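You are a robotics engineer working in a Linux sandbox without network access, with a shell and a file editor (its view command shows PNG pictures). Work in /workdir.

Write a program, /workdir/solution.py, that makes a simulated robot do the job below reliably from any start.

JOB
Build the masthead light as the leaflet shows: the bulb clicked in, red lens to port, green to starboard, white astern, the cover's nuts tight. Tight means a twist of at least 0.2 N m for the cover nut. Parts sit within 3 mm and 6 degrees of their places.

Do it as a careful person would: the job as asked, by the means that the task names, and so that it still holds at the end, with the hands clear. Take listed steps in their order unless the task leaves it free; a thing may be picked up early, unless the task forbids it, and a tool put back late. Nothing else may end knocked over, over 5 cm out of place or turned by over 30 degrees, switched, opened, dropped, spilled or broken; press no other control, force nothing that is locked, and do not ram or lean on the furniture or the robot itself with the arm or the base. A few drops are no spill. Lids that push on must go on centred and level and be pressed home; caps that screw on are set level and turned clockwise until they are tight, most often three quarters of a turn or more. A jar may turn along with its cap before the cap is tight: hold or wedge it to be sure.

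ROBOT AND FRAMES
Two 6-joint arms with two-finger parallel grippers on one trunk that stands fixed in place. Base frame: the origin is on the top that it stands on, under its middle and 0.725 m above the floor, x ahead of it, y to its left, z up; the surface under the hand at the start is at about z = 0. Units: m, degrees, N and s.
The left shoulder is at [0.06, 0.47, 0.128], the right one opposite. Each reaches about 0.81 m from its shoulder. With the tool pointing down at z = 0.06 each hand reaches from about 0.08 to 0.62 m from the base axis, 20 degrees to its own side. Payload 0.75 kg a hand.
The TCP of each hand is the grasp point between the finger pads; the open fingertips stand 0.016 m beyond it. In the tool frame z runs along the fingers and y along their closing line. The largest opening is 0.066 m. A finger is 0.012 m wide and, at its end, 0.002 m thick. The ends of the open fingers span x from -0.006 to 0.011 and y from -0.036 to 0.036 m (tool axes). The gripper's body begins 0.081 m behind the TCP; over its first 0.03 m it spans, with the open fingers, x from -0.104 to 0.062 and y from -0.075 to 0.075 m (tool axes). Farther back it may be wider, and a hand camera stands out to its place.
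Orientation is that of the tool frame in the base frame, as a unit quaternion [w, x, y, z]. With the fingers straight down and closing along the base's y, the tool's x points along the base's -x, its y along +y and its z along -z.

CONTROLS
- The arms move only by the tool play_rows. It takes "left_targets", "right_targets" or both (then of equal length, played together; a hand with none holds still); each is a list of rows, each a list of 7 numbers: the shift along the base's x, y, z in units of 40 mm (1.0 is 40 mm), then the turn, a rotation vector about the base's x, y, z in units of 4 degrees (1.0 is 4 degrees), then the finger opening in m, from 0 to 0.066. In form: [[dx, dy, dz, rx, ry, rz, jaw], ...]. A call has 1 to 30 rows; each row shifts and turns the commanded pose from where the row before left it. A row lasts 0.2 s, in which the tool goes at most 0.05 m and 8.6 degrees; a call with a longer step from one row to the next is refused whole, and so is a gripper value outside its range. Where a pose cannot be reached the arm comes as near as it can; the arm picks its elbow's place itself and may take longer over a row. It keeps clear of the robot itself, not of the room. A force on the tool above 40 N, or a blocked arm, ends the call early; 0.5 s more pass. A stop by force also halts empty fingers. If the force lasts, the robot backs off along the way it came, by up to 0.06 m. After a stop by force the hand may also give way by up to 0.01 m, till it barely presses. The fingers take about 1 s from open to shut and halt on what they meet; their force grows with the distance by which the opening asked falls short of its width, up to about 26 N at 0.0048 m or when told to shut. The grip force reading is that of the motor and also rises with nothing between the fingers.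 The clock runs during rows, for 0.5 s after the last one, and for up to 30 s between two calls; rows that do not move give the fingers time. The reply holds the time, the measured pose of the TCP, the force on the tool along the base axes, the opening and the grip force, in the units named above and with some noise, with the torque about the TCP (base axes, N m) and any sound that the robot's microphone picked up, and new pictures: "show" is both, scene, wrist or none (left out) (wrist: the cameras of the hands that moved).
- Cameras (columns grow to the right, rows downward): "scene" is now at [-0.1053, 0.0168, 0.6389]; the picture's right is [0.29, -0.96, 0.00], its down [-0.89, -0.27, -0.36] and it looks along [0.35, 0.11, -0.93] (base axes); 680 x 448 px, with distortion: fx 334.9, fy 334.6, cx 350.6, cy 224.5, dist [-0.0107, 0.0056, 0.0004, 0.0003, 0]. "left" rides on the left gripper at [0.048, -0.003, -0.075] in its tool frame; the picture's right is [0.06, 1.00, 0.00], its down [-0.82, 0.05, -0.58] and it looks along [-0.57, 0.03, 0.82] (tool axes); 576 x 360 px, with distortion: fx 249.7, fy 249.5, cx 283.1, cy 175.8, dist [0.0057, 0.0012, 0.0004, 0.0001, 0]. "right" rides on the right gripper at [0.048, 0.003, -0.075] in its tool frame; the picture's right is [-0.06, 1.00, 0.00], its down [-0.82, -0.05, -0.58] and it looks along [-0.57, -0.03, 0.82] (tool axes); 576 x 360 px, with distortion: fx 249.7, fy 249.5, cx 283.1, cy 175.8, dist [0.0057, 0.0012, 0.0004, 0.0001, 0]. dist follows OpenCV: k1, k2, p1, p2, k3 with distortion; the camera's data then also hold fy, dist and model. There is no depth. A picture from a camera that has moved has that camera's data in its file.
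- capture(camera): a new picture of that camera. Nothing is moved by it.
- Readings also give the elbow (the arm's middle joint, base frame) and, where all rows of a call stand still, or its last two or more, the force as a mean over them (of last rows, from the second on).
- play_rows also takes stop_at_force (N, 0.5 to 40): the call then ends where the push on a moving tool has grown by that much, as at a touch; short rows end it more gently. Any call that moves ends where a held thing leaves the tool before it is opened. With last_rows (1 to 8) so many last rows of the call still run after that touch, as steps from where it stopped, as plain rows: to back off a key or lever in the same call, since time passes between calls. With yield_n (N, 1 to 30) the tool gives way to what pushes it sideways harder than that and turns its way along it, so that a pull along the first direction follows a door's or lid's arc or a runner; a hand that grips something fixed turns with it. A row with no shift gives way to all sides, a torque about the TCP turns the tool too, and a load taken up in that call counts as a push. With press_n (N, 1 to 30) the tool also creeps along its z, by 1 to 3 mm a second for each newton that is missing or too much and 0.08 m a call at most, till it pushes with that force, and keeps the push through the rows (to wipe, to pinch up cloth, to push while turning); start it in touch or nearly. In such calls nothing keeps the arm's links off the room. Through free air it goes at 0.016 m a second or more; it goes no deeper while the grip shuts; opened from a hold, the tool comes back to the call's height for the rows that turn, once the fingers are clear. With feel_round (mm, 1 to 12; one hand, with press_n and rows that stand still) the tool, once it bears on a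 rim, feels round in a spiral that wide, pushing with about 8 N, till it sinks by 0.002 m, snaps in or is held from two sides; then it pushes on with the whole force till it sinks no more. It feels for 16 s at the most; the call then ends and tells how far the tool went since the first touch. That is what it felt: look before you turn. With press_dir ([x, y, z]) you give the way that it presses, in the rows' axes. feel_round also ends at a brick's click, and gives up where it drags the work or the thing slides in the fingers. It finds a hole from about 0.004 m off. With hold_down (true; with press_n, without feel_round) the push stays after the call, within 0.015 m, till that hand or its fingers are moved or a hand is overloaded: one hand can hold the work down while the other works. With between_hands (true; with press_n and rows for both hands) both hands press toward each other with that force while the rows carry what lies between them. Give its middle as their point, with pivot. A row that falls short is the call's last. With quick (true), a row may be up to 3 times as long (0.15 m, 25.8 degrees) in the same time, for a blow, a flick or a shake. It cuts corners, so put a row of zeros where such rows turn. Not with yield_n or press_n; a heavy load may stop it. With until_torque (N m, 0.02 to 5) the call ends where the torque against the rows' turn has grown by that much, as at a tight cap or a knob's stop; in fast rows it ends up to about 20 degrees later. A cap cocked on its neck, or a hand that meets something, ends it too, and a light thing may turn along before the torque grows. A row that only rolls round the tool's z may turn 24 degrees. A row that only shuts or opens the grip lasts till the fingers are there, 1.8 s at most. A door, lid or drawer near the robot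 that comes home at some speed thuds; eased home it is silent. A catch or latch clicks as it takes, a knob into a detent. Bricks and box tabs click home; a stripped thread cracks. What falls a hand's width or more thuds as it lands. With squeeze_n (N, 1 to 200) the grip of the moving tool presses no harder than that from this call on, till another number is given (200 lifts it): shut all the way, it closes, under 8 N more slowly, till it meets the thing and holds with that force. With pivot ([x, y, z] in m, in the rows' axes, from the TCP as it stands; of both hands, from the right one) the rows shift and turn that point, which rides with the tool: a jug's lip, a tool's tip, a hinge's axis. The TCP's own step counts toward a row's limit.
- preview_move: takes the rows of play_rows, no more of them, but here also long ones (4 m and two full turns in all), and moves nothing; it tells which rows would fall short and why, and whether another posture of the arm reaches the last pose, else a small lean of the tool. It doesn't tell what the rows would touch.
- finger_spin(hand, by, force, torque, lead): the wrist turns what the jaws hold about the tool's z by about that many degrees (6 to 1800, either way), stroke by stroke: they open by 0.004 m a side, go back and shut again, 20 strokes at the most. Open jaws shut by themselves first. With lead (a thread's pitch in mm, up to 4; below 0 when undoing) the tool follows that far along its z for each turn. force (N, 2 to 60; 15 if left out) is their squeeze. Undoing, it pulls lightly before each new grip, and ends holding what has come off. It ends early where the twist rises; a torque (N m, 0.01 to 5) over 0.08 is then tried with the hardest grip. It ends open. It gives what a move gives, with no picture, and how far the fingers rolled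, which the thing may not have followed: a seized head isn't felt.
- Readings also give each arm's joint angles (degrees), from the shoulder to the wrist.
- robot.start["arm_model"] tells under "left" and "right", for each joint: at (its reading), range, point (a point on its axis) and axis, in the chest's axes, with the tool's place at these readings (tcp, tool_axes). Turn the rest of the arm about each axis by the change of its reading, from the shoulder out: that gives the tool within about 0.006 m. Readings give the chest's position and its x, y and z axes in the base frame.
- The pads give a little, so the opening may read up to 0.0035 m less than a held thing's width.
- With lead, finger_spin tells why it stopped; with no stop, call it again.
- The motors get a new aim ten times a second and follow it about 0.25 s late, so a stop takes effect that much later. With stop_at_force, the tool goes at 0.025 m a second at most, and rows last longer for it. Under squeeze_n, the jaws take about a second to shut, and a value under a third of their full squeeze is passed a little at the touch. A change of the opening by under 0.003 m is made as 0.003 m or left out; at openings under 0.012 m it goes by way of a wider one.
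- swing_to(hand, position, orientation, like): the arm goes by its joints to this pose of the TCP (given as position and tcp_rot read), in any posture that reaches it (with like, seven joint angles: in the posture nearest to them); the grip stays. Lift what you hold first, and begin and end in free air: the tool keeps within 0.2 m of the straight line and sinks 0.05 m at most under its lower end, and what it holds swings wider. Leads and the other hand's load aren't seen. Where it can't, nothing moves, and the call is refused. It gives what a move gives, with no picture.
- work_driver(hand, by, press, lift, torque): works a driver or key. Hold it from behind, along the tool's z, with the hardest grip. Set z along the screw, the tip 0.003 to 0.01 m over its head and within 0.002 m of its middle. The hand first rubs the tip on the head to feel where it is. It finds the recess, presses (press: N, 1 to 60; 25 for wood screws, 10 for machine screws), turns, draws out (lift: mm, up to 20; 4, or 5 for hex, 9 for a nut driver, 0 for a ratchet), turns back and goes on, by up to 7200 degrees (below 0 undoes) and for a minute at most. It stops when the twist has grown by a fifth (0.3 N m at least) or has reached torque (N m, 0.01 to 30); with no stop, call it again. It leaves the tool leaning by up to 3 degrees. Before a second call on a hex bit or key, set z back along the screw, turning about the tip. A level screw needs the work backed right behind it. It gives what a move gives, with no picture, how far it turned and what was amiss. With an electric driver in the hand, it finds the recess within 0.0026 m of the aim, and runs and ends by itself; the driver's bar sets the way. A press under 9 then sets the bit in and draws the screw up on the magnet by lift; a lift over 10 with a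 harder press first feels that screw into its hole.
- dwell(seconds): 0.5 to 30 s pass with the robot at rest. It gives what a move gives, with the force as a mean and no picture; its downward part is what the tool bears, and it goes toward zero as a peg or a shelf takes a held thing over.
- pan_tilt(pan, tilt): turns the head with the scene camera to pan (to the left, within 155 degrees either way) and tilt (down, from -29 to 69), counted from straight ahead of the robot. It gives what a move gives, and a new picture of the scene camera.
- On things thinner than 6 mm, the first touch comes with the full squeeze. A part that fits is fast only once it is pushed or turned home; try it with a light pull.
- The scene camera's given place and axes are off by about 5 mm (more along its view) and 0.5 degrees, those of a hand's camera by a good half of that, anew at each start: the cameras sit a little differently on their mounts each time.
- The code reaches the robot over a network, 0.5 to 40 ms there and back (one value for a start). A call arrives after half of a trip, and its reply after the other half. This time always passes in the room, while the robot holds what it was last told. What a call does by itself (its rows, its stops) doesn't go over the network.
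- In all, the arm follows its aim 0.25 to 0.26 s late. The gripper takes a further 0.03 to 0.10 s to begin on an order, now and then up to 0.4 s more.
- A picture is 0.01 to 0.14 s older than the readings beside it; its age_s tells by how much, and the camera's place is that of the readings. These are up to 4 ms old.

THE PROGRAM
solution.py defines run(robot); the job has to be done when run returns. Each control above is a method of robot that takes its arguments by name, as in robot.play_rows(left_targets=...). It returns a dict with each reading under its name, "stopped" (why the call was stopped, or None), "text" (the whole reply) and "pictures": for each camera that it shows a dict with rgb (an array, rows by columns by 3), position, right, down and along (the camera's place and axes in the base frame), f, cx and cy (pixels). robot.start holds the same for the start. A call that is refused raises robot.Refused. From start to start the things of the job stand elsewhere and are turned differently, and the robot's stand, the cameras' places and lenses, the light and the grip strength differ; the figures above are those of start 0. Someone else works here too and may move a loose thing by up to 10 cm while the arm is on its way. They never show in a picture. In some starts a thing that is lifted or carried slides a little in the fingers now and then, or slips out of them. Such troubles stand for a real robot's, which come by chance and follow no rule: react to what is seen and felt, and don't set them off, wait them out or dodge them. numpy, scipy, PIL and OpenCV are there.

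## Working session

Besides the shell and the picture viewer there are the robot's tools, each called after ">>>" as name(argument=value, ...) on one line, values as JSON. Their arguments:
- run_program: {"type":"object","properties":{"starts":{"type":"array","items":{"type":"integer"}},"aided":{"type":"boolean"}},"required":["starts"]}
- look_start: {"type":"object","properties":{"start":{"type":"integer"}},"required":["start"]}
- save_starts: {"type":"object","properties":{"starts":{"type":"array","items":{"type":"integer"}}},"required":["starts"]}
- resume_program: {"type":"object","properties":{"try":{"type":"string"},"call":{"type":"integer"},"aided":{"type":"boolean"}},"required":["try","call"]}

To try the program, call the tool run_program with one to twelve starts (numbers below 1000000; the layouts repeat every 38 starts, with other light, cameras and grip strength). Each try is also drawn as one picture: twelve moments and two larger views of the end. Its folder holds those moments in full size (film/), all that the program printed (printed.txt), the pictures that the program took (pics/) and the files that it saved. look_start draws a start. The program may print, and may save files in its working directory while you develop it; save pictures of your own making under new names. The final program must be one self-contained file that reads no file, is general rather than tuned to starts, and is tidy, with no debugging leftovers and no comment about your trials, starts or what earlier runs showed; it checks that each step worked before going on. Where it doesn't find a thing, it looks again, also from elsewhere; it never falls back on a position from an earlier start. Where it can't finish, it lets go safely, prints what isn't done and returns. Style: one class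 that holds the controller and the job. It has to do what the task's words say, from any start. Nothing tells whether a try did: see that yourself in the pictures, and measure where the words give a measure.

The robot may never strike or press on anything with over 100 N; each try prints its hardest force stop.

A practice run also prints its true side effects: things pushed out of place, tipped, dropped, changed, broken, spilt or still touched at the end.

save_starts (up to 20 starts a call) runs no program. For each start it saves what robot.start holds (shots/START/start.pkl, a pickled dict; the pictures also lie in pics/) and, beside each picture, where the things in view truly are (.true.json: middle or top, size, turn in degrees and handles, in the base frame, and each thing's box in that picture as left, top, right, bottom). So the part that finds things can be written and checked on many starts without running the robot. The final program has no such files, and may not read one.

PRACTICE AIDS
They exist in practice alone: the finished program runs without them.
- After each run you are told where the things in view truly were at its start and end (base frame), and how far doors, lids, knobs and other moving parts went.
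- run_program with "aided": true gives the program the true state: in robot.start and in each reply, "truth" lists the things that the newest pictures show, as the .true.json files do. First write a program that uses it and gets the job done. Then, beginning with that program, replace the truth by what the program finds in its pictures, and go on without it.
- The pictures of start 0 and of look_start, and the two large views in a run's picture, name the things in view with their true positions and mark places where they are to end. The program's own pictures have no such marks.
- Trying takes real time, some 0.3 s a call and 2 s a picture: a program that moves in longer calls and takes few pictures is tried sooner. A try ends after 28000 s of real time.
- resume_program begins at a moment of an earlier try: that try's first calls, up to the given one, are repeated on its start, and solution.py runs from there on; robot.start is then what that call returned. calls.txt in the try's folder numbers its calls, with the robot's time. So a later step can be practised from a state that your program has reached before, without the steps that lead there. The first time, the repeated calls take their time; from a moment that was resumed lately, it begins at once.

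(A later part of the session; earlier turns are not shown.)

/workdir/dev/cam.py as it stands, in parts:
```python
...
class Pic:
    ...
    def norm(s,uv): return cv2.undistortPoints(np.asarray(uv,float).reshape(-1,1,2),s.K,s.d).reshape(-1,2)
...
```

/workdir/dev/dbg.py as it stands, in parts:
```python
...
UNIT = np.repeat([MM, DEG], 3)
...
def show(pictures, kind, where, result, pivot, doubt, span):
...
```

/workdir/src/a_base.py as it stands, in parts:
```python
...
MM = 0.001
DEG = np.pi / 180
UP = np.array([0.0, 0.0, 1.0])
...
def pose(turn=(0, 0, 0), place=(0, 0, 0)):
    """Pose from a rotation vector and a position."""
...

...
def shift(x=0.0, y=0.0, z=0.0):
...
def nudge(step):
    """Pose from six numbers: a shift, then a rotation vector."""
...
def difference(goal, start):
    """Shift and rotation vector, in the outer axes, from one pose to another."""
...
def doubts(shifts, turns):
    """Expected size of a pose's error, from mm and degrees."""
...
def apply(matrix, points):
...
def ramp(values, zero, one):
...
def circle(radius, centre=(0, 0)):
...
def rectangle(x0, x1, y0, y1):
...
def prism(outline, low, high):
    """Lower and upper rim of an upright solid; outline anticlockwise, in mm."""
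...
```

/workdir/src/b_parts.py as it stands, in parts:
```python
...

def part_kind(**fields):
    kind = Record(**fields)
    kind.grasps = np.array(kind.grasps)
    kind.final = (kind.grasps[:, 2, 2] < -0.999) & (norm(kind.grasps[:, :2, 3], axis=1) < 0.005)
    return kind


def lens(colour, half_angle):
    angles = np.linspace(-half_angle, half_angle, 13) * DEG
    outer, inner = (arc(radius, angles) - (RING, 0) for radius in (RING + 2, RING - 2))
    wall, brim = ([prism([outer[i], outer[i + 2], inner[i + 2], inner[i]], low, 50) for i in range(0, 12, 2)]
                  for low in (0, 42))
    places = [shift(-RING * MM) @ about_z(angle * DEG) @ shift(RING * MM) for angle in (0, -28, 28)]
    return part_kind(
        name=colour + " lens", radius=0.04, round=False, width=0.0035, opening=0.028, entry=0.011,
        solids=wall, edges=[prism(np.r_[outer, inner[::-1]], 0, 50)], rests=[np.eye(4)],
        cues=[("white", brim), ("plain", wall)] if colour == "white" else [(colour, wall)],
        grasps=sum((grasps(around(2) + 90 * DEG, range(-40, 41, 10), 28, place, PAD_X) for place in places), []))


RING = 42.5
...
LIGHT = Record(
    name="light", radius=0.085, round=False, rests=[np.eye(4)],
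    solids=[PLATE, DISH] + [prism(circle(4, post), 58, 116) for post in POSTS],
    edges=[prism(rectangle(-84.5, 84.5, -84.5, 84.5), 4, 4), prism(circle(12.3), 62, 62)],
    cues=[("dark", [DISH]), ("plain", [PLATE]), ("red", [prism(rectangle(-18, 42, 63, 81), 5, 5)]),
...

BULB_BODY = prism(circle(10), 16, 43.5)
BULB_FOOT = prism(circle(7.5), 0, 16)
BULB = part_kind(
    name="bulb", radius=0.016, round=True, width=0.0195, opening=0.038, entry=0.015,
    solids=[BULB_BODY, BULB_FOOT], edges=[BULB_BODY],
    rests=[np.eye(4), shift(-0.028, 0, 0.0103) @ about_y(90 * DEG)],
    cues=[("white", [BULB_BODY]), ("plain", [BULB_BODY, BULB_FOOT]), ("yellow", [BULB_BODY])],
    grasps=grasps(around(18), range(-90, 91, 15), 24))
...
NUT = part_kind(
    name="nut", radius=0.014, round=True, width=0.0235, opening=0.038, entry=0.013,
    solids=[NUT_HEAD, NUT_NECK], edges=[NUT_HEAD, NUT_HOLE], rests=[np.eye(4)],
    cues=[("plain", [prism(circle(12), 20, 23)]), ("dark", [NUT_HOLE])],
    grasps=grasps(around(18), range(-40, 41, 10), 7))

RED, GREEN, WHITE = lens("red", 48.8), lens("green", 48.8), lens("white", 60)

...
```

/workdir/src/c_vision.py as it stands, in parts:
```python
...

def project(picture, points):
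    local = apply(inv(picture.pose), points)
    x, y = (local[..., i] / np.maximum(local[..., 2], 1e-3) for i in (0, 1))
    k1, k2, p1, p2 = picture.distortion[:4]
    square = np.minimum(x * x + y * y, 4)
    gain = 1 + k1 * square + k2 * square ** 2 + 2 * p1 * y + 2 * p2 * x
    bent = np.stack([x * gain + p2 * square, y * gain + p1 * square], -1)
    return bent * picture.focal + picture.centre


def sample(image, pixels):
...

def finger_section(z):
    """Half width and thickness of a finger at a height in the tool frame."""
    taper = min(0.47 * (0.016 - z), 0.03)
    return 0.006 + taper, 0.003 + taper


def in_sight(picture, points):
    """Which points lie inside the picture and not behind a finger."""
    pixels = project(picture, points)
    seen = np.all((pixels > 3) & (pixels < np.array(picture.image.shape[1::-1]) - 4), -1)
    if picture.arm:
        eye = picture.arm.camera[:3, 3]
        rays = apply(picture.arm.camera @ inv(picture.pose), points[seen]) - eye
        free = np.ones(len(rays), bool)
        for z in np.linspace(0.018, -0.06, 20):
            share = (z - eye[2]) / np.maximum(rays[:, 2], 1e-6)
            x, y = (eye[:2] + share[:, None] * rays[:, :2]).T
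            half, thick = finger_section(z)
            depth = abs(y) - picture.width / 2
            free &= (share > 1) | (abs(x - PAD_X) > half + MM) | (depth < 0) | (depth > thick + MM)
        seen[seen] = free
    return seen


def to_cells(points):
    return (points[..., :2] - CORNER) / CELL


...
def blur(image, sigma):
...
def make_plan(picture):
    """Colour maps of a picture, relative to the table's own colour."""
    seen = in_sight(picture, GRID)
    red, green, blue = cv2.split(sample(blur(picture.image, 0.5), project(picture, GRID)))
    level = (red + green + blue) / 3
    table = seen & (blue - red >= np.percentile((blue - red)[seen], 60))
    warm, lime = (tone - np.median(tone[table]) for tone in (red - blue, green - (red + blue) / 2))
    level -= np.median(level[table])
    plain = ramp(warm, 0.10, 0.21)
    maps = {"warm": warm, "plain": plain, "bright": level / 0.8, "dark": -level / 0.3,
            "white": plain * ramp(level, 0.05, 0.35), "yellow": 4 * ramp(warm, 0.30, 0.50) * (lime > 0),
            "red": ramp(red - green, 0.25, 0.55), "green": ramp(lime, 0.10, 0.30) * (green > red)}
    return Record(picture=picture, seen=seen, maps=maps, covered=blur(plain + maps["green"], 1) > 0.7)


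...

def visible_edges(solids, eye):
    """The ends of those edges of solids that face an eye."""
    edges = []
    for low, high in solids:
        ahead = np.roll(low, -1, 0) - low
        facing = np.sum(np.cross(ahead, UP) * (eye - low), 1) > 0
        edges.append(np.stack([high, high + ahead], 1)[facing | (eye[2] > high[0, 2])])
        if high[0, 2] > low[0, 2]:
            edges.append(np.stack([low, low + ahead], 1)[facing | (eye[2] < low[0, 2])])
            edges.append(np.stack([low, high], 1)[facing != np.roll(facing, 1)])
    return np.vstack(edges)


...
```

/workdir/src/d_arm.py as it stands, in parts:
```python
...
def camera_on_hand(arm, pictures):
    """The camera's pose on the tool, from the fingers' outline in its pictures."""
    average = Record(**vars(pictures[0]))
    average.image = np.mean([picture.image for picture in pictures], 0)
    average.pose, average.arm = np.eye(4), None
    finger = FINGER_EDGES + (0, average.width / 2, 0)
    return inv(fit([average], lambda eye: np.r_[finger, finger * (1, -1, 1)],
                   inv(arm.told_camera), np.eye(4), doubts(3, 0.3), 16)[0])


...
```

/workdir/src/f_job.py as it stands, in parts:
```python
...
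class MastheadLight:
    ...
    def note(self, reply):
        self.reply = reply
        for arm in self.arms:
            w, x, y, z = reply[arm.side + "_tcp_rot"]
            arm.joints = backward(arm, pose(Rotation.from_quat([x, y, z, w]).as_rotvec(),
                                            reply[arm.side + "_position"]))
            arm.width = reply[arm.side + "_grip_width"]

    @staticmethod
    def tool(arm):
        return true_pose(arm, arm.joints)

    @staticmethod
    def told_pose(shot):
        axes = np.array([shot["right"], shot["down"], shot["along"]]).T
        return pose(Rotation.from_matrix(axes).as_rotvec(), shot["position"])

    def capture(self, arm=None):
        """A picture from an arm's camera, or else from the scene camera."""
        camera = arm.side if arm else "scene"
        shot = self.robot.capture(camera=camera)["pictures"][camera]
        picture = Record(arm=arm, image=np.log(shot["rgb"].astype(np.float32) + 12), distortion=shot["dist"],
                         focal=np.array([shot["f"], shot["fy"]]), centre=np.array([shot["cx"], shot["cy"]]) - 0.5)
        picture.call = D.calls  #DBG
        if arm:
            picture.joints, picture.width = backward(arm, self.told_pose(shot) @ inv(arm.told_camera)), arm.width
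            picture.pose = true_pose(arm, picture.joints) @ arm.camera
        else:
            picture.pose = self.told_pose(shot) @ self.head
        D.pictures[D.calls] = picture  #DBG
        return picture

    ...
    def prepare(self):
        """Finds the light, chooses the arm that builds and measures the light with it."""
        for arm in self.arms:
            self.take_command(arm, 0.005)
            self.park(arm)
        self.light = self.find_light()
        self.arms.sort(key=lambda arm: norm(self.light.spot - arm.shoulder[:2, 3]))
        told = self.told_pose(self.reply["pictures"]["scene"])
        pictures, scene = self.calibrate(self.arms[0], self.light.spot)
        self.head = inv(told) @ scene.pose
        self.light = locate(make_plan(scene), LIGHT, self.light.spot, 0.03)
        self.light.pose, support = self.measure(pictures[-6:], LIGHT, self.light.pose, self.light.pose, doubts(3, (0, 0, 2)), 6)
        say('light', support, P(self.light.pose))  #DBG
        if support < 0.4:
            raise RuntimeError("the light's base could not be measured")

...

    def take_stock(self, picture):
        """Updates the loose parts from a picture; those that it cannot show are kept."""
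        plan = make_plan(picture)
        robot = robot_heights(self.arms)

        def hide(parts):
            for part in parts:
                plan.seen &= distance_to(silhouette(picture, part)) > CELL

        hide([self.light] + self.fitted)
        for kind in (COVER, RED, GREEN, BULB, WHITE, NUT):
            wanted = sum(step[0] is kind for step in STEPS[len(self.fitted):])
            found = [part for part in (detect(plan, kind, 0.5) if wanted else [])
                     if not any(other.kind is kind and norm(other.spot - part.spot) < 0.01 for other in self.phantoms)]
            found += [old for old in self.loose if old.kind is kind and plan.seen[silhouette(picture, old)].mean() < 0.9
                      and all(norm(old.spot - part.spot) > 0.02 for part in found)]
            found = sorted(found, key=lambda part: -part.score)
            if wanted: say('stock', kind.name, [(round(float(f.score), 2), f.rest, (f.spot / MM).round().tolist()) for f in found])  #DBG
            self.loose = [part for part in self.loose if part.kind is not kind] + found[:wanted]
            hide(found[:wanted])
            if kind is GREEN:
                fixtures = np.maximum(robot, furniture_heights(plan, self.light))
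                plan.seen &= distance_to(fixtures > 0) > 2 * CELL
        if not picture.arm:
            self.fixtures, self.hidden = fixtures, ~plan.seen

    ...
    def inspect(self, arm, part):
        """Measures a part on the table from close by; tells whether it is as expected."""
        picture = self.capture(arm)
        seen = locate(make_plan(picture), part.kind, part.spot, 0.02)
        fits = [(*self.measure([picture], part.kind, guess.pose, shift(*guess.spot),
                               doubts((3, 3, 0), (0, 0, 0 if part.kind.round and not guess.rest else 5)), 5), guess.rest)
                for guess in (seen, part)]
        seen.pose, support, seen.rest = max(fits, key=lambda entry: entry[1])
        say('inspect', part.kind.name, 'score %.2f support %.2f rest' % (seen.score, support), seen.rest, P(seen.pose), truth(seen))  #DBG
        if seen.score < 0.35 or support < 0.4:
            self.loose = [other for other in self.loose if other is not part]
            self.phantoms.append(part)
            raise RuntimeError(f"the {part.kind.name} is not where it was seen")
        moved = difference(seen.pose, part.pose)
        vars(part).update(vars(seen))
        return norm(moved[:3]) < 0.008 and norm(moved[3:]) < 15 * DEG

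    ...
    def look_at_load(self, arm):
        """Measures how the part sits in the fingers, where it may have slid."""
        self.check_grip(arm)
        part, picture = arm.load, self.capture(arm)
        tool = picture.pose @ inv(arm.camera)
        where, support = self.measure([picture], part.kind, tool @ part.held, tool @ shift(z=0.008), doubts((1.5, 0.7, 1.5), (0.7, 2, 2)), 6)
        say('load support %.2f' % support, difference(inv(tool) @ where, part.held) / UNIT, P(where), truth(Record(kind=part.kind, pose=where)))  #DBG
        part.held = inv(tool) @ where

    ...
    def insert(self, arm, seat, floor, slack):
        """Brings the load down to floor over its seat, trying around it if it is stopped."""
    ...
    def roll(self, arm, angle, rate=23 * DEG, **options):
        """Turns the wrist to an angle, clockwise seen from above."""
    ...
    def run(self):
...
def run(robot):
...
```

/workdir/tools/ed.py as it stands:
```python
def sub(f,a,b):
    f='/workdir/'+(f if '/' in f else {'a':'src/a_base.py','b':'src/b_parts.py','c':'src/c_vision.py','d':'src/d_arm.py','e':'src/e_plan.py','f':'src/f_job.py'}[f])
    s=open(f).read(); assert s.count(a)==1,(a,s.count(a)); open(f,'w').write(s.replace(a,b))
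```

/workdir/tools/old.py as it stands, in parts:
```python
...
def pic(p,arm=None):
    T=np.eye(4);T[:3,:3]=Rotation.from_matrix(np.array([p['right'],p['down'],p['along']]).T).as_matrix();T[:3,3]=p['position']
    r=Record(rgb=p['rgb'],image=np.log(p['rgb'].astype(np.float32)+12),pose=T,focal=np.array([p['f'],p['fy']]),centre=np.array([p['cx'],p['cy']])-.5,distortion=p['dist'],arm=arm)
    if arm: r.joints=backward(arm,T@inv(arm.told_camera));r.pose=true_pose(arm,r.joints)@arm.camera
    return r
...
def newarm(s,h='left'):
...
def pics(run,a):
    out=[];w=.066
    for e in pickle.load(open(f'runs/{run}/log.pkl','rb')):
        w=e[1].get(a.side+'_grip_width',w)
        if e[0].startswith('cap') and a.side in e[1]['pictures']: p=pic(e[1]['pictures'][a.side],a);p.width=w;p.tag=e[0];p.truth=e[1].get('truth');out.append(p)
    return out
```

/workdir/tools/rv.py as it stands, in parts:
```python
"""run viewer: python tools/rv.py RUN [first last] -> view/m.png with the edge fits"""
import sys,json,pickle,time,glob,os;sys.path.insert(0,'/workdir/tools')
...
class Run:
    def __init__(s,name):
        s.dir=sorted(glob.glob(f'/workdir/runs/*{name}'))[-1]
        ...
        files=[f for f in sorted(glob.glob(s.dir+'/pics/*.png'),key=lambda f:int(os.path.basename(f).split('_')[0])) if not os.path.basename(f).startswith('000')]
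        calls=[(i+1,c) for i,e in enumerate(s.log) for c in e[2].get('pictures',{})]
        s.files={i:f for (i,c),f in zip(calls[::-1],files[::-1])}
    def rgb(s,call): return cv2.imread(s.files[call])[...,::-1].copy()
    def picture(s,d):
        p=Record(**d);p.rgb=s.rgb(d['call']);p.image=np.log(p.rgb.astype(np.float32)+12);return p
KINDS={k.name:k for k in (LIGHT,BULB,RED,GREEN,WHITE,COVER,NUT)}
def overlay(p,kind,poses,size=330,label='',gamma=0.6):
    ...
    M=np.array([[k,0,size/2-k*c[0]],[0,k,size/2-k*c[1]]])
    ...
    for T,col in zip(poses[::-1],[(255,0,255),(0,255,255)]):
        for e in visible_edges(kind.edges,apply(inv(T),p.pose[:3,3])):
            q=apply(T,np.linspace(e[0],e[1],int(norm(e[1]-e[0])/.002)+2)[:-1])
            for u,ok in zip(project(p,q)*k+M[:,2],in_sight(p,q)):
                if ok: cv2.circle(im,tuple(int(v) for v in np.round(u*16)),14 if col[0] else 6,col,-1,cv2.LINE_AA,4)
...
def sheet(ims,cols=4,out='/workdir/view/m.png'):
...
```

```bash
cd /workdir; python - <<'E'
import sys;sys.path.insert(0,'tools')
from ed import sub
s=open('src/c_vision.py').read()
a=s.index('def finger_section');b=s.index('def to_cells')
s=s[:a]+'''def behind(corners, eye, points):
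    """Which points a convex solid hides from an eye; those on its near side aren't hidden."""
    faces = np.unique(ConvexHull(corners.reshape(-1, 3)).equations.round(6), axis=0)
    start, end = (place @ faces[:, :3].T + faces[:, 3] + 0.3 * MM for place in (eye, points))
    share = start / np.where(start == end, 1e-9, start - end)
    enters = np.where(start >= end, share, 0).max(1)
    return enters < np.where(start < end, share, 1).min(1, initial=1)


def in_sight(picture, points):
    """Which points lie inside the picture and not behind a finger."""
    pixels = project(picture, points)
    seen = np.all((pixels > 3) & (pixels < np.array(picture.image.shape[1::-1]) - 4), -1)
    for side in (-1, 1) if picture.arm else ():
        seen[seen] = ~behind((FINGER + (0, picture.width / 2, 0)) * (1, side, 1), picture.arm.camera[:3, 3],
                             apply(picture.arm.camera @ inv(picture.pose), points[seen]))
    return seen


'''+s[b:]
open('src/c_vision.py','w').write(s)
sub('c','''0.0))


def project''','''0.0))
FINGER = np.r_[prism(rectangle(-2.5, 9.5, -0.3, 3.5), 17, 17)[0], prism(rectangle(-30, 26, 3, 36), -60, -60)[0]]


def project''')
sub('e','''        half, thick = finger_section(z)
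''','''        taper = min(0.47 * (0.016 - z), 0.03)
        half, thick = 0.006 + taper, 0.003 + taper
''')
s=open('src/c_vision.py').read()
a=s.index('def visible_edges')
s=s[:a]+'''def edge_points(edges):
    """Points every 2 mm along edges, each paired with its edge's direction."""
    along = edges[:, 1] - edges[:, 0]
    counts = np.ceil(norm(along, axis=1) / (2 * MM)).astype(int)
    shares = np.concatenate([(np.arange(count) + 0.5) / count for count in counts])
    along = np.repeat(along, counts, 0)
    return np.stack([np.repeat(edges[:, 0], counts, 0) + shares[:, None] * along,
                     along / norm(along, axis=1, keepdims=True)], 1)


def outline(kind, eye):
    """The edge points of a part that an eye sees, all in the part's own frame."""
    edges = []
    for low, high in kind.edges:
        ahead = np.roll(low, -1, 0) - low
        facing = np.sum(np.cross(ahead, UP) * (eye - low), 1) > 0
        edges.append(np.stack([high, high + ahead], 1)[facing | (eye[2] > high[0, 2])])
        if high[0, 2] > low[0, 2]:
            edges.append(np.stack([low, low + ahead], 1)[facing | (eye[2] < low[0, 2])])
            edges.append(np.stack([low, high], 1)[facing != np.roll(facing, 1)])
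    points = edge_points(np.vstack(edges))
    for solid in kind.solids:
        points = points[~behind(solid, eye, points[:, 0])]
    return points


def edge_gaps(picture, edges, where, pivot, span):
    """For edge points: pixels to the nearest edge in the picture, its strength, the
    point's weight, and how the pixels change when the pose is nudged about a pivot."""
    edges = edges[in_sight(picture, apply(where, edges[:, 0]))]
    if not len(edges):
        return np.zeros(0), np.zeros(0), np.zeros(0), np.zeros((0, 6))
    points = apply(where, edges[:, 0])
    pixels = project(picture, points)
    tangents = project(picture, apply(where, edges[:, 0] + MM * edges[:, 1])) - pixels
    lengths = norm(tangents, axis=1)
    tangents /= lengths[:, None] + 1e-12
    normals = tangents[:, ::-1] * (1, -1)
    slopes = np.array([np.sum((project(picture, apply(pivot @ nudge(step) @ inv(pivot), points)) - pixels) * normals, 1)
                       for step in 1e-5 * np.eye(6)]).T / 1e-5
    steps = np.arange(-round(4 * span) - 4, round(4 * span) + 5) / 2
    across = pixels[:, None] + steps[:, None] * normals[:, None]
    profile = sum(sample(picture.image, across + side * tangents[:, None]) for side in (-1, 0, 1)) / 3
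    steepness = 2 * norm(ndimage.gaussian_filter1d(profile, 1.2, axis=1, order=1), axis=2)
    before, middle, after = steepness[:, :-2], steepness[:, 1:-1], steepness[:, 2:]
    contrast = middle / profile[:, 1:-1].mean(2)
    merit = (middle >= np.maximum(before, after)) * np.tanh(contrast / 0.3) * np.exp(-0.5 * (steps[1:-1] / span) ** 2)
    best = np.arange(len(points)), merit.argmax(1)
    fraction = (before - after)[best] / np.minimum((before - 2 * middle + after)[best], -1e-6) / 4
    return steps[1:-1][best[1]] + fraction, ramp(contrast[best], 0.02, 0.08), np.minimum(lengths, 1), slopes


def fit(pictures, edges_from, where, pivot, doubt, span, start=np.zeros(6)):
    """Nudges a pose till its edges lie on those in the pictures.

    edges_from gives the edge points that an eye sees, doubt the expected size of the
    nudge in the pivot's axes, span that of the gaps in pixels, start a first nudge in
    units of doubt. Returns the pose and the share of the edges that were found.
    """
    scaled = start
    for reach in np.r_[np.geomspace(span, 1.2, 6), 1.2]:
        now = pivot @ nudge(scaled * doubt) @ inv(pivot) @ where
        found = [edge_gaps(picture, edges_from(apply(inv(now), picture.pose[:3, 3])), now, pivot, reach)
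                 for picture in pictures]
        gaps, strength, lengths, slopes = (np.concatenate(column) for column in zip(*found))
        slopes = slopes * doubt
        for _ in range(4):
            weight = lengths * strength / (1 + (gaps / (0.6 * reach)) ** 2) ** 2 / (0.6 * reach) ** 2
            step = np.linalg.solve(slopes.T * weight @ slopes + np.eye(6), slopes.T * weight @ gaps - scaled)
            scaled, gaps = scaled + step, gaps - slopes @ step
    return (pivot @ nudge(scaled * doubt) @ inv(pivot) @ where,
            np.sum(lengths * strength * ramp(abs(gaps), 1.4, 0.6)) / max(lengths.sum(), 20))
'''
open('src/c_vision.py','w').write(s)
sub('c','sample(blur(picture.image, 0.5), project','sample(np.log(blur(picture.image, 0.5)), project')
sub('f','np.log(shot["rgb"].astype(np.float32) + 12)','shot["rgb"].astype(np.float32) + 12')
sub('d','lambda eye: np.r_[finger, finger * (1, -1, 1)]','lambda eye: edge_points(np.r_[finger, finger * (1, -1, 1)])')
s=open('tools/rv.py').read()
s=s.replace("np.log(p.rgb.astype(np.float32)+12)","p.rgb.astype(np.float32)+12")
s=s.replace("""        for e in visible_edges(kind.edges,apply(inv(T),p.pose[:3,3])):
            q=apply(T,np.linspace(e[0],e[1],int(norm(e[1]-e[0])/.002)+2)[:-1])
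""","""        for q in [apply(T,outline(kind,apply(inv(T),p.pose[:3,3]))[:,0])]:
""")
open('tools/rv.py','w').write(s)
s=open('tools/old.py').read().replace("np.log(p['rgb'].astype(np.float32)+12)","p['rgb'].astype(np.float32)+12");open('tools/old.py','w').write(s)
sub('b','84.5), 4, 4)','84.5), 4.8, 4.8)')
sub('b','circle(10), 16, 43.5','circle(10.4), 16, 44')
E
cat > tools/fing2.py <<'E'
import sys;sys.path.insert(0,'tools')
from old import *
G=[];V=[]
for s in range(0,40,1):
    for h in('left','right'):
        a,st=newarm(s,h);p=pic(st['pictures'][h]);p.width=st[h+'_grip_width'];C=camera_on_hand(a,[p]);p.pose=np.eye(4)
        f=S.FINGER_EDGES+(0,p.width/2,0);row=[]
        for e in np.r_[f,f*(1,-1,1)]:
            g,k,_,_=edge_gaps(p,edge_points(e[None]),inv(C),np.eye(4),1.5);row.append(np.median(g))
        G.append(row);d=inv(a.told_camera)@C;V.append(difference(d,np.eye(4))/np.repeat([MM,DEG],3))
G=np.array(G);V=np.array(V);print(G.mean(0),G.std(0));print(V[::2].mean(0),V[1::2].mean(0),V.std(0),abs(V).max(0))
E
python tools/fing2.py; python - <<'E'
import sys;sys.path.insert(0,'/workdir/tools')
from rv import *
r=Run('011_start0')
for i in (49,50,52): x=r.log[i-1][2];print(x['stopped'],'|',x['text'].split('head pan')[-1][:400].split('truth')[0],[k for k in x if 'left' not in k and 'right' not in k])
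E
```

```text
[ 0.03 -0.03  0.09 -0.    0.02 -0.16] [0.07 0.02 0.33 0.09 0.03 0.17]
[-0.49 -0.27  0.71 -0.01  0.06  0.04] [ 0.6   0.13 -0.18 -0.06 -0.16  0.05] [1.82 1.84 3.32 0.14 0.23 0.22] [4.23 5.25 9.35 0.38 0.83 0.93]
None | , tilt: [5.0, 63.0] ['stopped', 'text', 'clock', 'chest position', 'chest axes', 'head pan, tilt', 'truth', 'pictures']
None | , tilt: [5.0, 63.0] ['stopped', 'text', 'clock', 'chest position', 'chest axes', 'head pan, tilt', 'truth', 'pictures']
None | , tilt: [5.0, 63.0] ['stopped', 'text', 'clock', 'chest position', 'chest axes', 'head pan, tilt', 'truth', 'pictures']
```

```bash
cd /workdir; python - <<'E'
import sys;sys.path.insert(0,'tools')
from ed import sub
s=open('src/c_vision.py').read()
s+='''

def measure(pictures, kind, where, pivot, doubt, span=4):
    """Fits a part from several first guesses; returns the best pose and its support."""
    starts = [sign * step for step in 2 * np.eye(6)[[0, 1, 2, 4]] if step @ doubt for sign in (-1, 1)]
    fits = [fit(pictures, lambda eye: outline(kind, eye), where, pivot, doubt, span, start)
            for start in [np.zeros(6)] + starts]
    best = np.argmax([support - 0.03 * bool(index) for index, (_, support) in enumerate(fits)])
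    if 'D' in globals(): show(pictures, kind, where, fits[best], pivot, doubt, span)  #DBG
    return fits[best]
'''
open('src/c_vision.py','w').write(s)
s=open('src/f_job.py').read()
a=s.index('    @staticmethod\n    def measure');b=s.index('    def take_stock')
s=(s[:a]+s[b:]).replace('self.measure(','measure(')
open('src/f_job.py','w').write(s)
E
cat > tools/refit.py <<'E'
"""refit.py kind run... : refits logged measurements with the current source"""
import sys;sys.path.insert(0,'/workdir/tools')
from rv import *
def items(name,runs):
    for nm in runs:
        r=Run(nm);done=set()
        for f in r.fits:
            if name in f['kind'] and f['call'] not in done:
                done.add(f['call']);yield nm,f,[r.picture(p) for p in f['pictures']]
if __name__=='__main__':
    ims=[];t=time.time()
    L=list(items(sys.argv[1],sys.argv[2:]))
    for nm,f,P in [L[i] for i in np.unique(np.linspace(0,len(L)-1,30).astype(int))]:
        k=KINDS[f['kind']];T,s=measure(P,k,f['where'],f['pivot'],f['doubt'])
        ims.append(overlay(P[-1],k,[T],220,'%s %d %.2f (%.2f)'%(nm[-2:],f['call'],s,f['result'][1])))
    print((time.time()-t)/len(ims));sheet(ims,6)
E
python tools/refit.py lens 013_start0 013_start1 013_start2
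```

```text
0.25687726338704425
```

View /workdir/view/m.png

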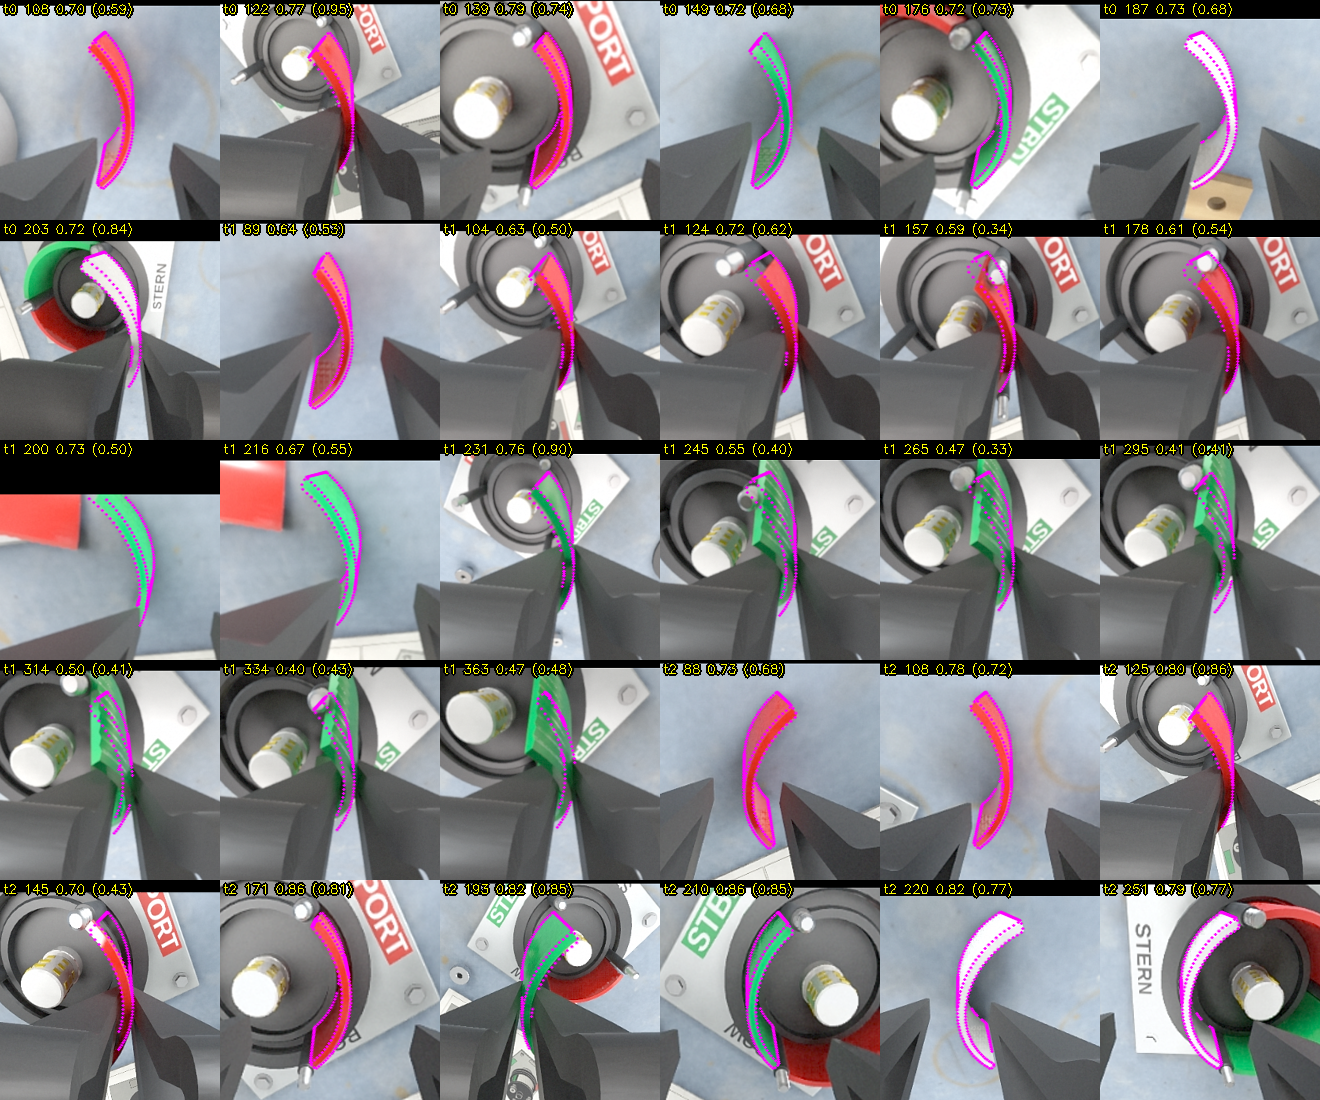

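```bash
cd /workdir; python - <<'E'
import sys;sys.path.insert(0,'tools')
from ed import sub
s=open('src/c_vision.py').read()
a=s.index('def fit(')
s=s[:a]+'''def fit(pictures, edges_from, tint, where, pivot, motions, span, start=None):
    """Nudges a pose about a pivot till its edges lie on those in the pictures.

    edges_from gives the edge points that an eye sees, motions the likely nudges, span
    the likely gaps in pixels, start how much of each motion to begin with. Returns the
    pose, the share of the edges that were found, and how much of each motion it took.
    """
    amounts = np.zeros(len(motions)) if start is None else start
    for reach in np.r_[np.geomspace(span, 1.2, 6), 1.2]:
        now = pivot @ nudge(amounts @ motions) @ inv(pivot) @ where
        found = [edge_gaps(picture, edges_from(apply(inv(now), picture.pose[:3, 3])), tint, now, pivot, reach)
                 for picture in pictures]
        gaps, strength, lengths, slopes = (np.concatenate(column) for column in zip(*found))
        slopes = slopes @ motions.T
        for _ in range(4):
            weighted = slopes.T * lengths * strength / (1 + (gaps / (0.6 * reach)) ** 2) ** 2 / (0.6 * reach) ** 2
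            step = np.linalg.solve(weighted @ slopes + np.eye(len(motions)), weighted @ gaps - amounts)
            amounts, gaps = amounts + step, gaps - slopes @ step
    support = np.sum(lengths * strength * ramp(abs(gaps), 1.4, 0.6)) / max(lengths.sum(), 20)
    return pivot @ nudge(amounts @ motions) @ inv(pivot) @ where, support, amounts


def measure(pictures, kind, where, pivot, doubt, span=4):
    """Fits a part from several first guesses; returns the best pose and its support.

    doubt is the likely error in the pivot's axes; the part may also have turned about its axis.
    """
    axis = inv(pivot) @ where @ shift(kind.axis)
    spin = np.r_[np.cross(axis[:3, 3], axis[:3, 2]), axis[:3, 2]] * (0 if kind.round else 4 * DEG)
    motions = np.array([motion for motion in (*np.diag(doubt), spin) if motion.any()])
    large = np.any(abs(motions) > doubts(1, 1.5), 1)
    starts = [None] + [size * step for step in np.eye(len(motions))[large] for size in (-2.6, -1.3, 1.3, 2.6)]
    fits = [fit(pictures, lambda eye: outline(kind, eye), kind.tint, where, pivot, motions, span, start)
            for start in starts]
    best = max(fits, key=lambda result: result[1] - 0.012 * norm(result[2]))[:2]
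    if 'D' in globals(): show(pictures, kind, where, best, pivot, doubt, span)  #DBG
    return best
'''
open('src/c_vision.py','w').write(s)
sub('c','def edge_gaps(picture, edges, where','def edge_gaps(picture, edges, tint, where')
sub('c','gaussian_filter1d(profile, 1.2','gaussian_filter1d(profile @ np.transpose(tint), 1.2')
sub('d','''-1, 1)]),
                   inv(arm.told_camera), np.eye(4), doubts(3, 0.3), 16)''','''-1, 1)]), np.eye(3),
                   inv(arm.told_camera), np.eye(4), np.diag(doubts(3, 0.3)), 16)''')
sub('b','''def part_kind(**fields):
    kind = Record(**fields)''','''def part_kind(axis=0.0, tint=np.eye(3), **fields):
    kind = Record(axis=axis, tint=tint, **fields)''')
sub('b','def lens(colour, half_angle):','def lens(colour, half_angle, tint):')
sub('b','        solids=wall, edges','        axis=-RING * MM, tint=[tint], solids=wall, edges')
sub('b','RED, GREEN, WHITE = lens("red", 48.8), lens("green", 48.8), lens("white", 60)','RED = lens("red", 48.8, (1, -1, 0))\nGREEN = lens("green", 48.8, (-1, 1.3, -0.3))\nWHITE = lens("white", 60, (0.6, 0.2, 0))')
sub('b','name="light", radius=0.085, round=False,','name="light", radius=0.085, round=False, axis=0.0, tint=np.eye(3),')
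sub('f','doubts((1.5, 0.7, 1.5), (0.7, 2, 2)), 6)','doubts((1.5, 0.8, 2), (0.7, 5, 1)))')
sub('f','(0, 0, 0 if part.kind.round and not guess.rest else 5)), 5)','(0, 0, 5 if guess.rest else 0)))')
sub('f','doubts(3, (0, 0, 2)), 6)','doubts(3, 0))')
sub('tools/refit.py',"f['pivot'],f['doubt'])","f['pivot'],doubts((1.5,.8,2),(.7,5,1)) if f['pivot'][2,2]<0 else f['doubt']*[1,1,1,1,1,0] if k.round and f['where'][2,2]>.9 else f['doubt'])")
E
python tools/refit.py lens 013_start0 013_start1 013_start2; cp view/m.png view/m2.png;  python tools/refit.py bulb 013_start0 013_start1 013_start2 012_start0 012_start1 012_start2
```

```text
0.5622121572494507
0.33844177722930907
```

View /workdir/view/m2.png

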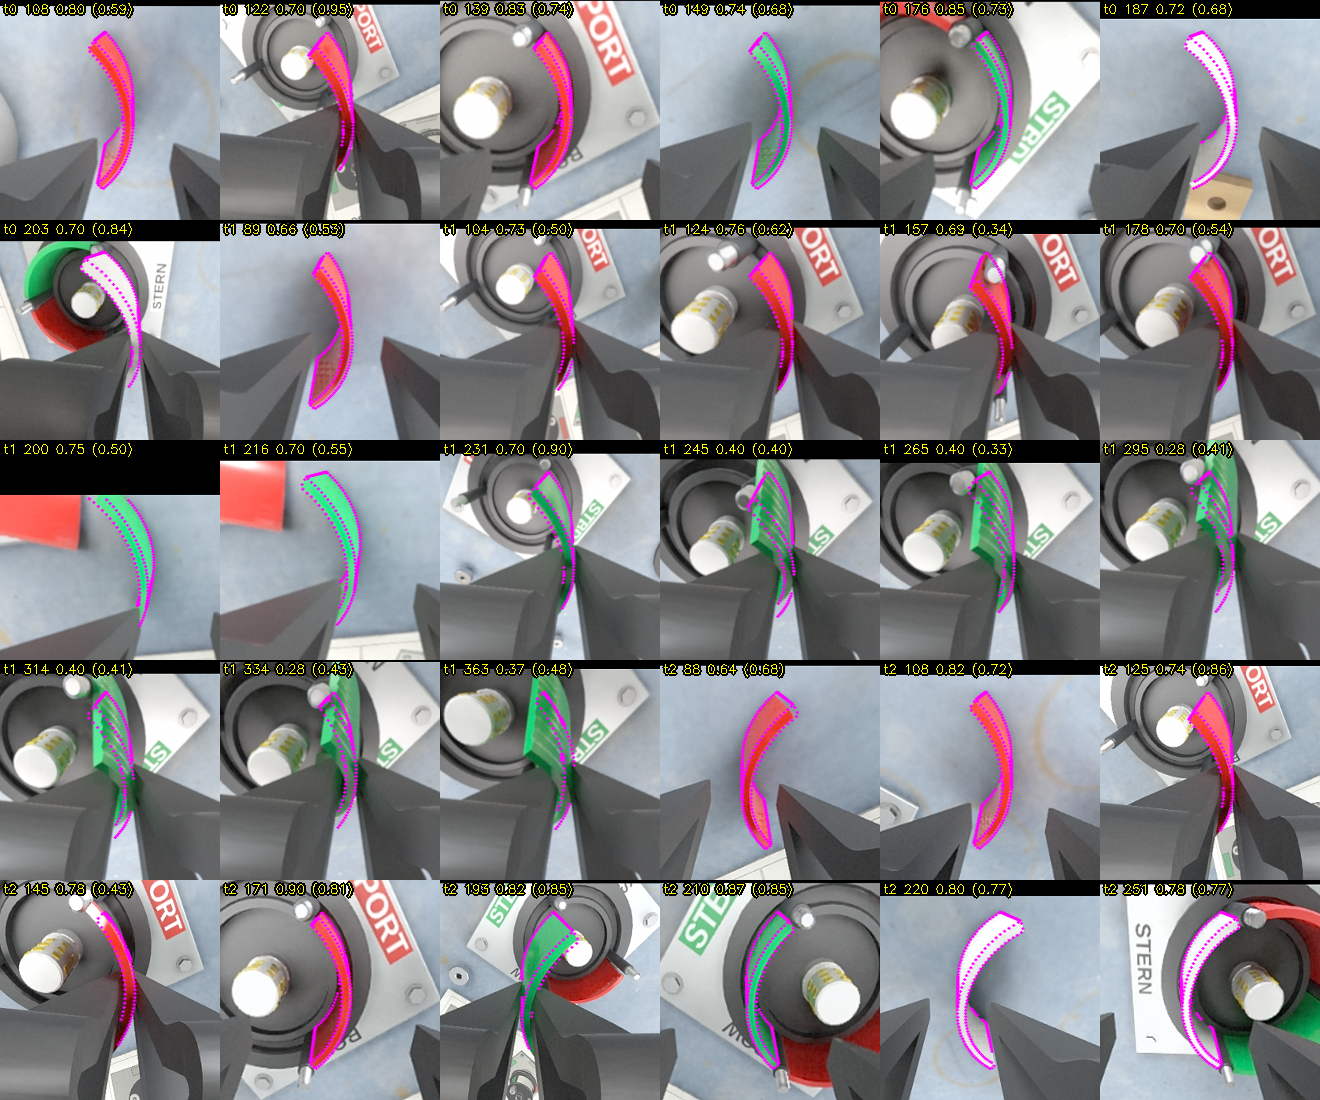

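View /workdir/view/m.png

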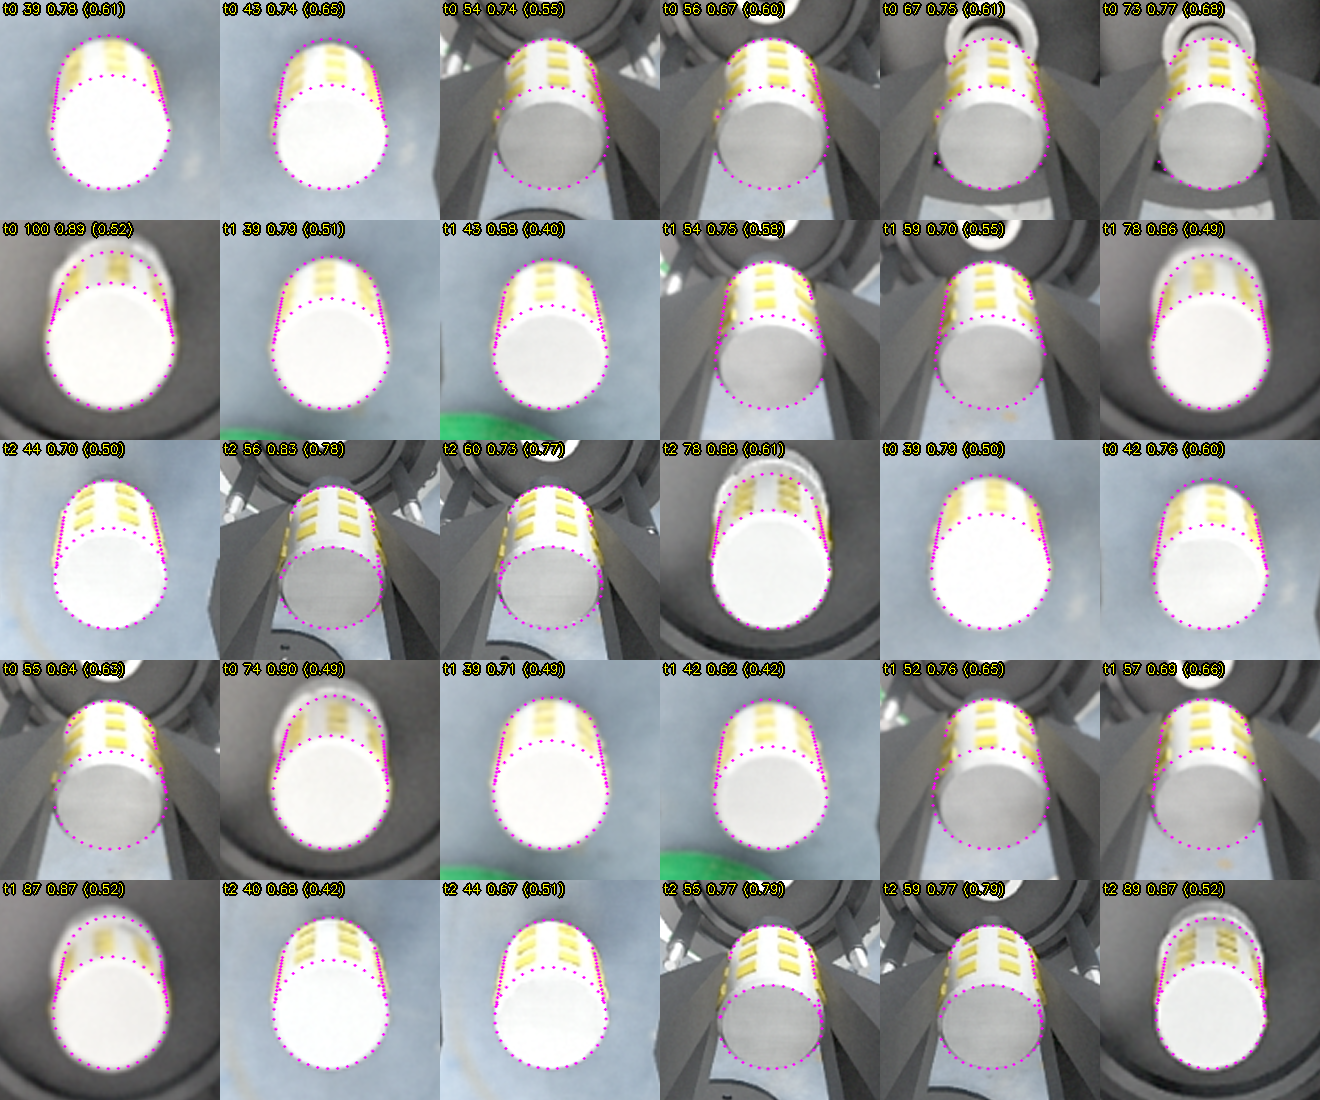

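```bash
cd /workdir; cat > tools/geom.py <<'E'
import sys;sys.path.insert(0,'/workdir/tools')
from refit import *
name=sys.argv[1];k=KINDS[name];L=[];prev=0
for nm,f,P in items(name,sys.argv[2:]):
    hand=f['pivot'][2,2]<0
    if hand and not prev: L.append((1,f,P))
    elif not hand and f['where'][2,3]<.001 and f['result'][1]>.45: L.append((0,f,P))
    prev=hand
def build(m):
    if name=='bulb':
        k.solids=[prism(circle(min(m[0],m[2])-.2),m[3],m[1])];k.edges=[np.array([prism(circle(10)*m[2]/10,m[3],m[3])[0],prism(circle(10)*m[0]/10,m[1],m[1])[0]])]
    else:
        k.solids=[prism(circle(m[0]-.2),m[3],m[1]-.3)];k.edges=[np.array([prism(circle(10)*m[2]/10,m[3],m[3])[0],prism(circle(10)*m[0]/10,m[1],m[1])[0]]),prism(circle(3)*m[4]/3,m[5],m[5])]
def ev(m,pitch=.2):
    build(m);o=[]
    for h,f,P in L:
        d=doubts((1.5,.8,1.),(.2,pitch,0)) if h else doubts((3,3,.4),0)
        T,s,a=fit(P,lambda e:outline(k,e),k.tint,f['where'],f['pivot'],np.diag(d),5);o.append([h,s,*(a*d/UNIT)])
    return np.array(o)
m=np.array([10.4,44,10.4,16.] if name=='bulb' else [12.1,22.5,12.1,12,3.3,22.7]);st=np.array([.2,.5,.2,1,.2,.5])
best=ev(m)[:,1].mean();print(len(L),best)
for it in range(3):
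    for i in range(len(m)):
        for sg in(-1,1):
            while True:
                n=m.copy();n[i]+=sg*st[i]/(1+(it>1));v=ev(n)[:,1].mean()
                if v>best: best,m=v,n
                else: break
    print(m,best)
o=ev(m,5);print(o[o[:,0]==1]);print(o[o[:,0]==0][:,[1,4]].T)
E
python tools/geom.py bulb 013_start0 013_start1 013_start2 012_start0 012_start1 012_start2 & python tools/geom.py nut 013_start0 013_start2 > /tmp/o; wait; cat /tmp/o; python - <<'E'
import sys;sys.path.insert(0,'/workdir/tools')
from refit import *
ims=[]
for nm,c,k in (('013_start2',56,BULB),('013_start2',44,BULB),('013_start2',443,NUT),('013_start0',338,NUT),('013_start2',459,NUT),('013_start2',476,NUT)):
    r=Run(nm);f=[f for f in r.fits if f['call']==c][0];p=r.picture(f['pictures'][0])
    u=project(p,apply(f['result'][0],np.array([[0,0,.03 if k is BULB else .015]])))[0]
    ims.append(cv2.resize(cv2.getRectSubPix((255*(p.rgb/255)**(1.3 if k is BULB else .6)).astype(np.uint8),(110,110),tuple(u)),(440,440),interpolation=cv2.INTER_CUBIC))
sheet(ims,3)
E
```

```text
15 0.6941743887061966
[10.6 42.5 10.4 16. ] 0.770063224388739
[10.6 42.5 10.4 16. ] 0.770063224388739
[10.7 42.5 10.4 16. ] 0.7722210575357742
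[[ 1.    0.68  0.07 -0.28  0.15 -0.06 -2.05  0.  ]
 [ 1.    0.74 -1.01  0.2   0.32  0.    0.91  0.  ]
 [ 1.    0.81  0.32 -0.4  -0.87  0.03  0.68  0.  ]
 [ 1.    0.66 -0.69 -1.51  0.5   0.01  0.05  0.  ]
 [ 1.    0.69  0.05  0.47 -0.69 -0.08 -2.53  0.  ]
 [ 1.    0.74 -0.03 -0.06 -0.81 -0.01  0.81  0.  ]]
[[ 0.91  0.8   0.91  0.75  0.66  0.88  0.81  0.87  0.67]
 [-0.21 -0.26  0.09  0.06  0.15 -0.02 -0.13  0.21  0.07]]
23 0.753096497376028
[11.9 23.5 11.9 12.   3.3 22.7] 0.8273365248925352
[11.9 23.5 11.9 12.   3.3 22.7] 0.8273365248925352
[11.9 23.5 11.9 12.5  3.3 22.7] 0.8308119788162497
[[ 1.    0.82 -0.54  0.14  1.56  0.04 -0.85  0.  ]
 [ 1.    0.91 -1.41  1.23  2.27  0.    0.96  0.  ]
 [ 1.    0.86  0.27 -2.68  1.08 -0.02 -0.06  0.  ]
 [ 1.    0.92 -0.93 -0.03  2.67  0.    0.12  0.  ]
 [ 1.    0.88 -0.3  -0.1   1.63 -0.   -1.41  0.  ]
 [ 1.    0.85 -0.3  -0.61  0.28  0.02 -1.14  0.  ]
 [ 1.    0.87 -0.66 -0.63  1.11 -0.04  0.3   0.  ]]
[[ 0.84  0.77  0.76  0.72  0.87  0.77  0.71  0.74  0.88  0.82  0.86  0.87  0.82  0.85  0.92  0.82]
 [-0.39 -0.46 -0.32 -0.05 -0.37 -0.52  0.06  0.09 -0.29 -0.46 -0.24 -0.24 -0.25 -0.22 -0.2  -0.15]]
```

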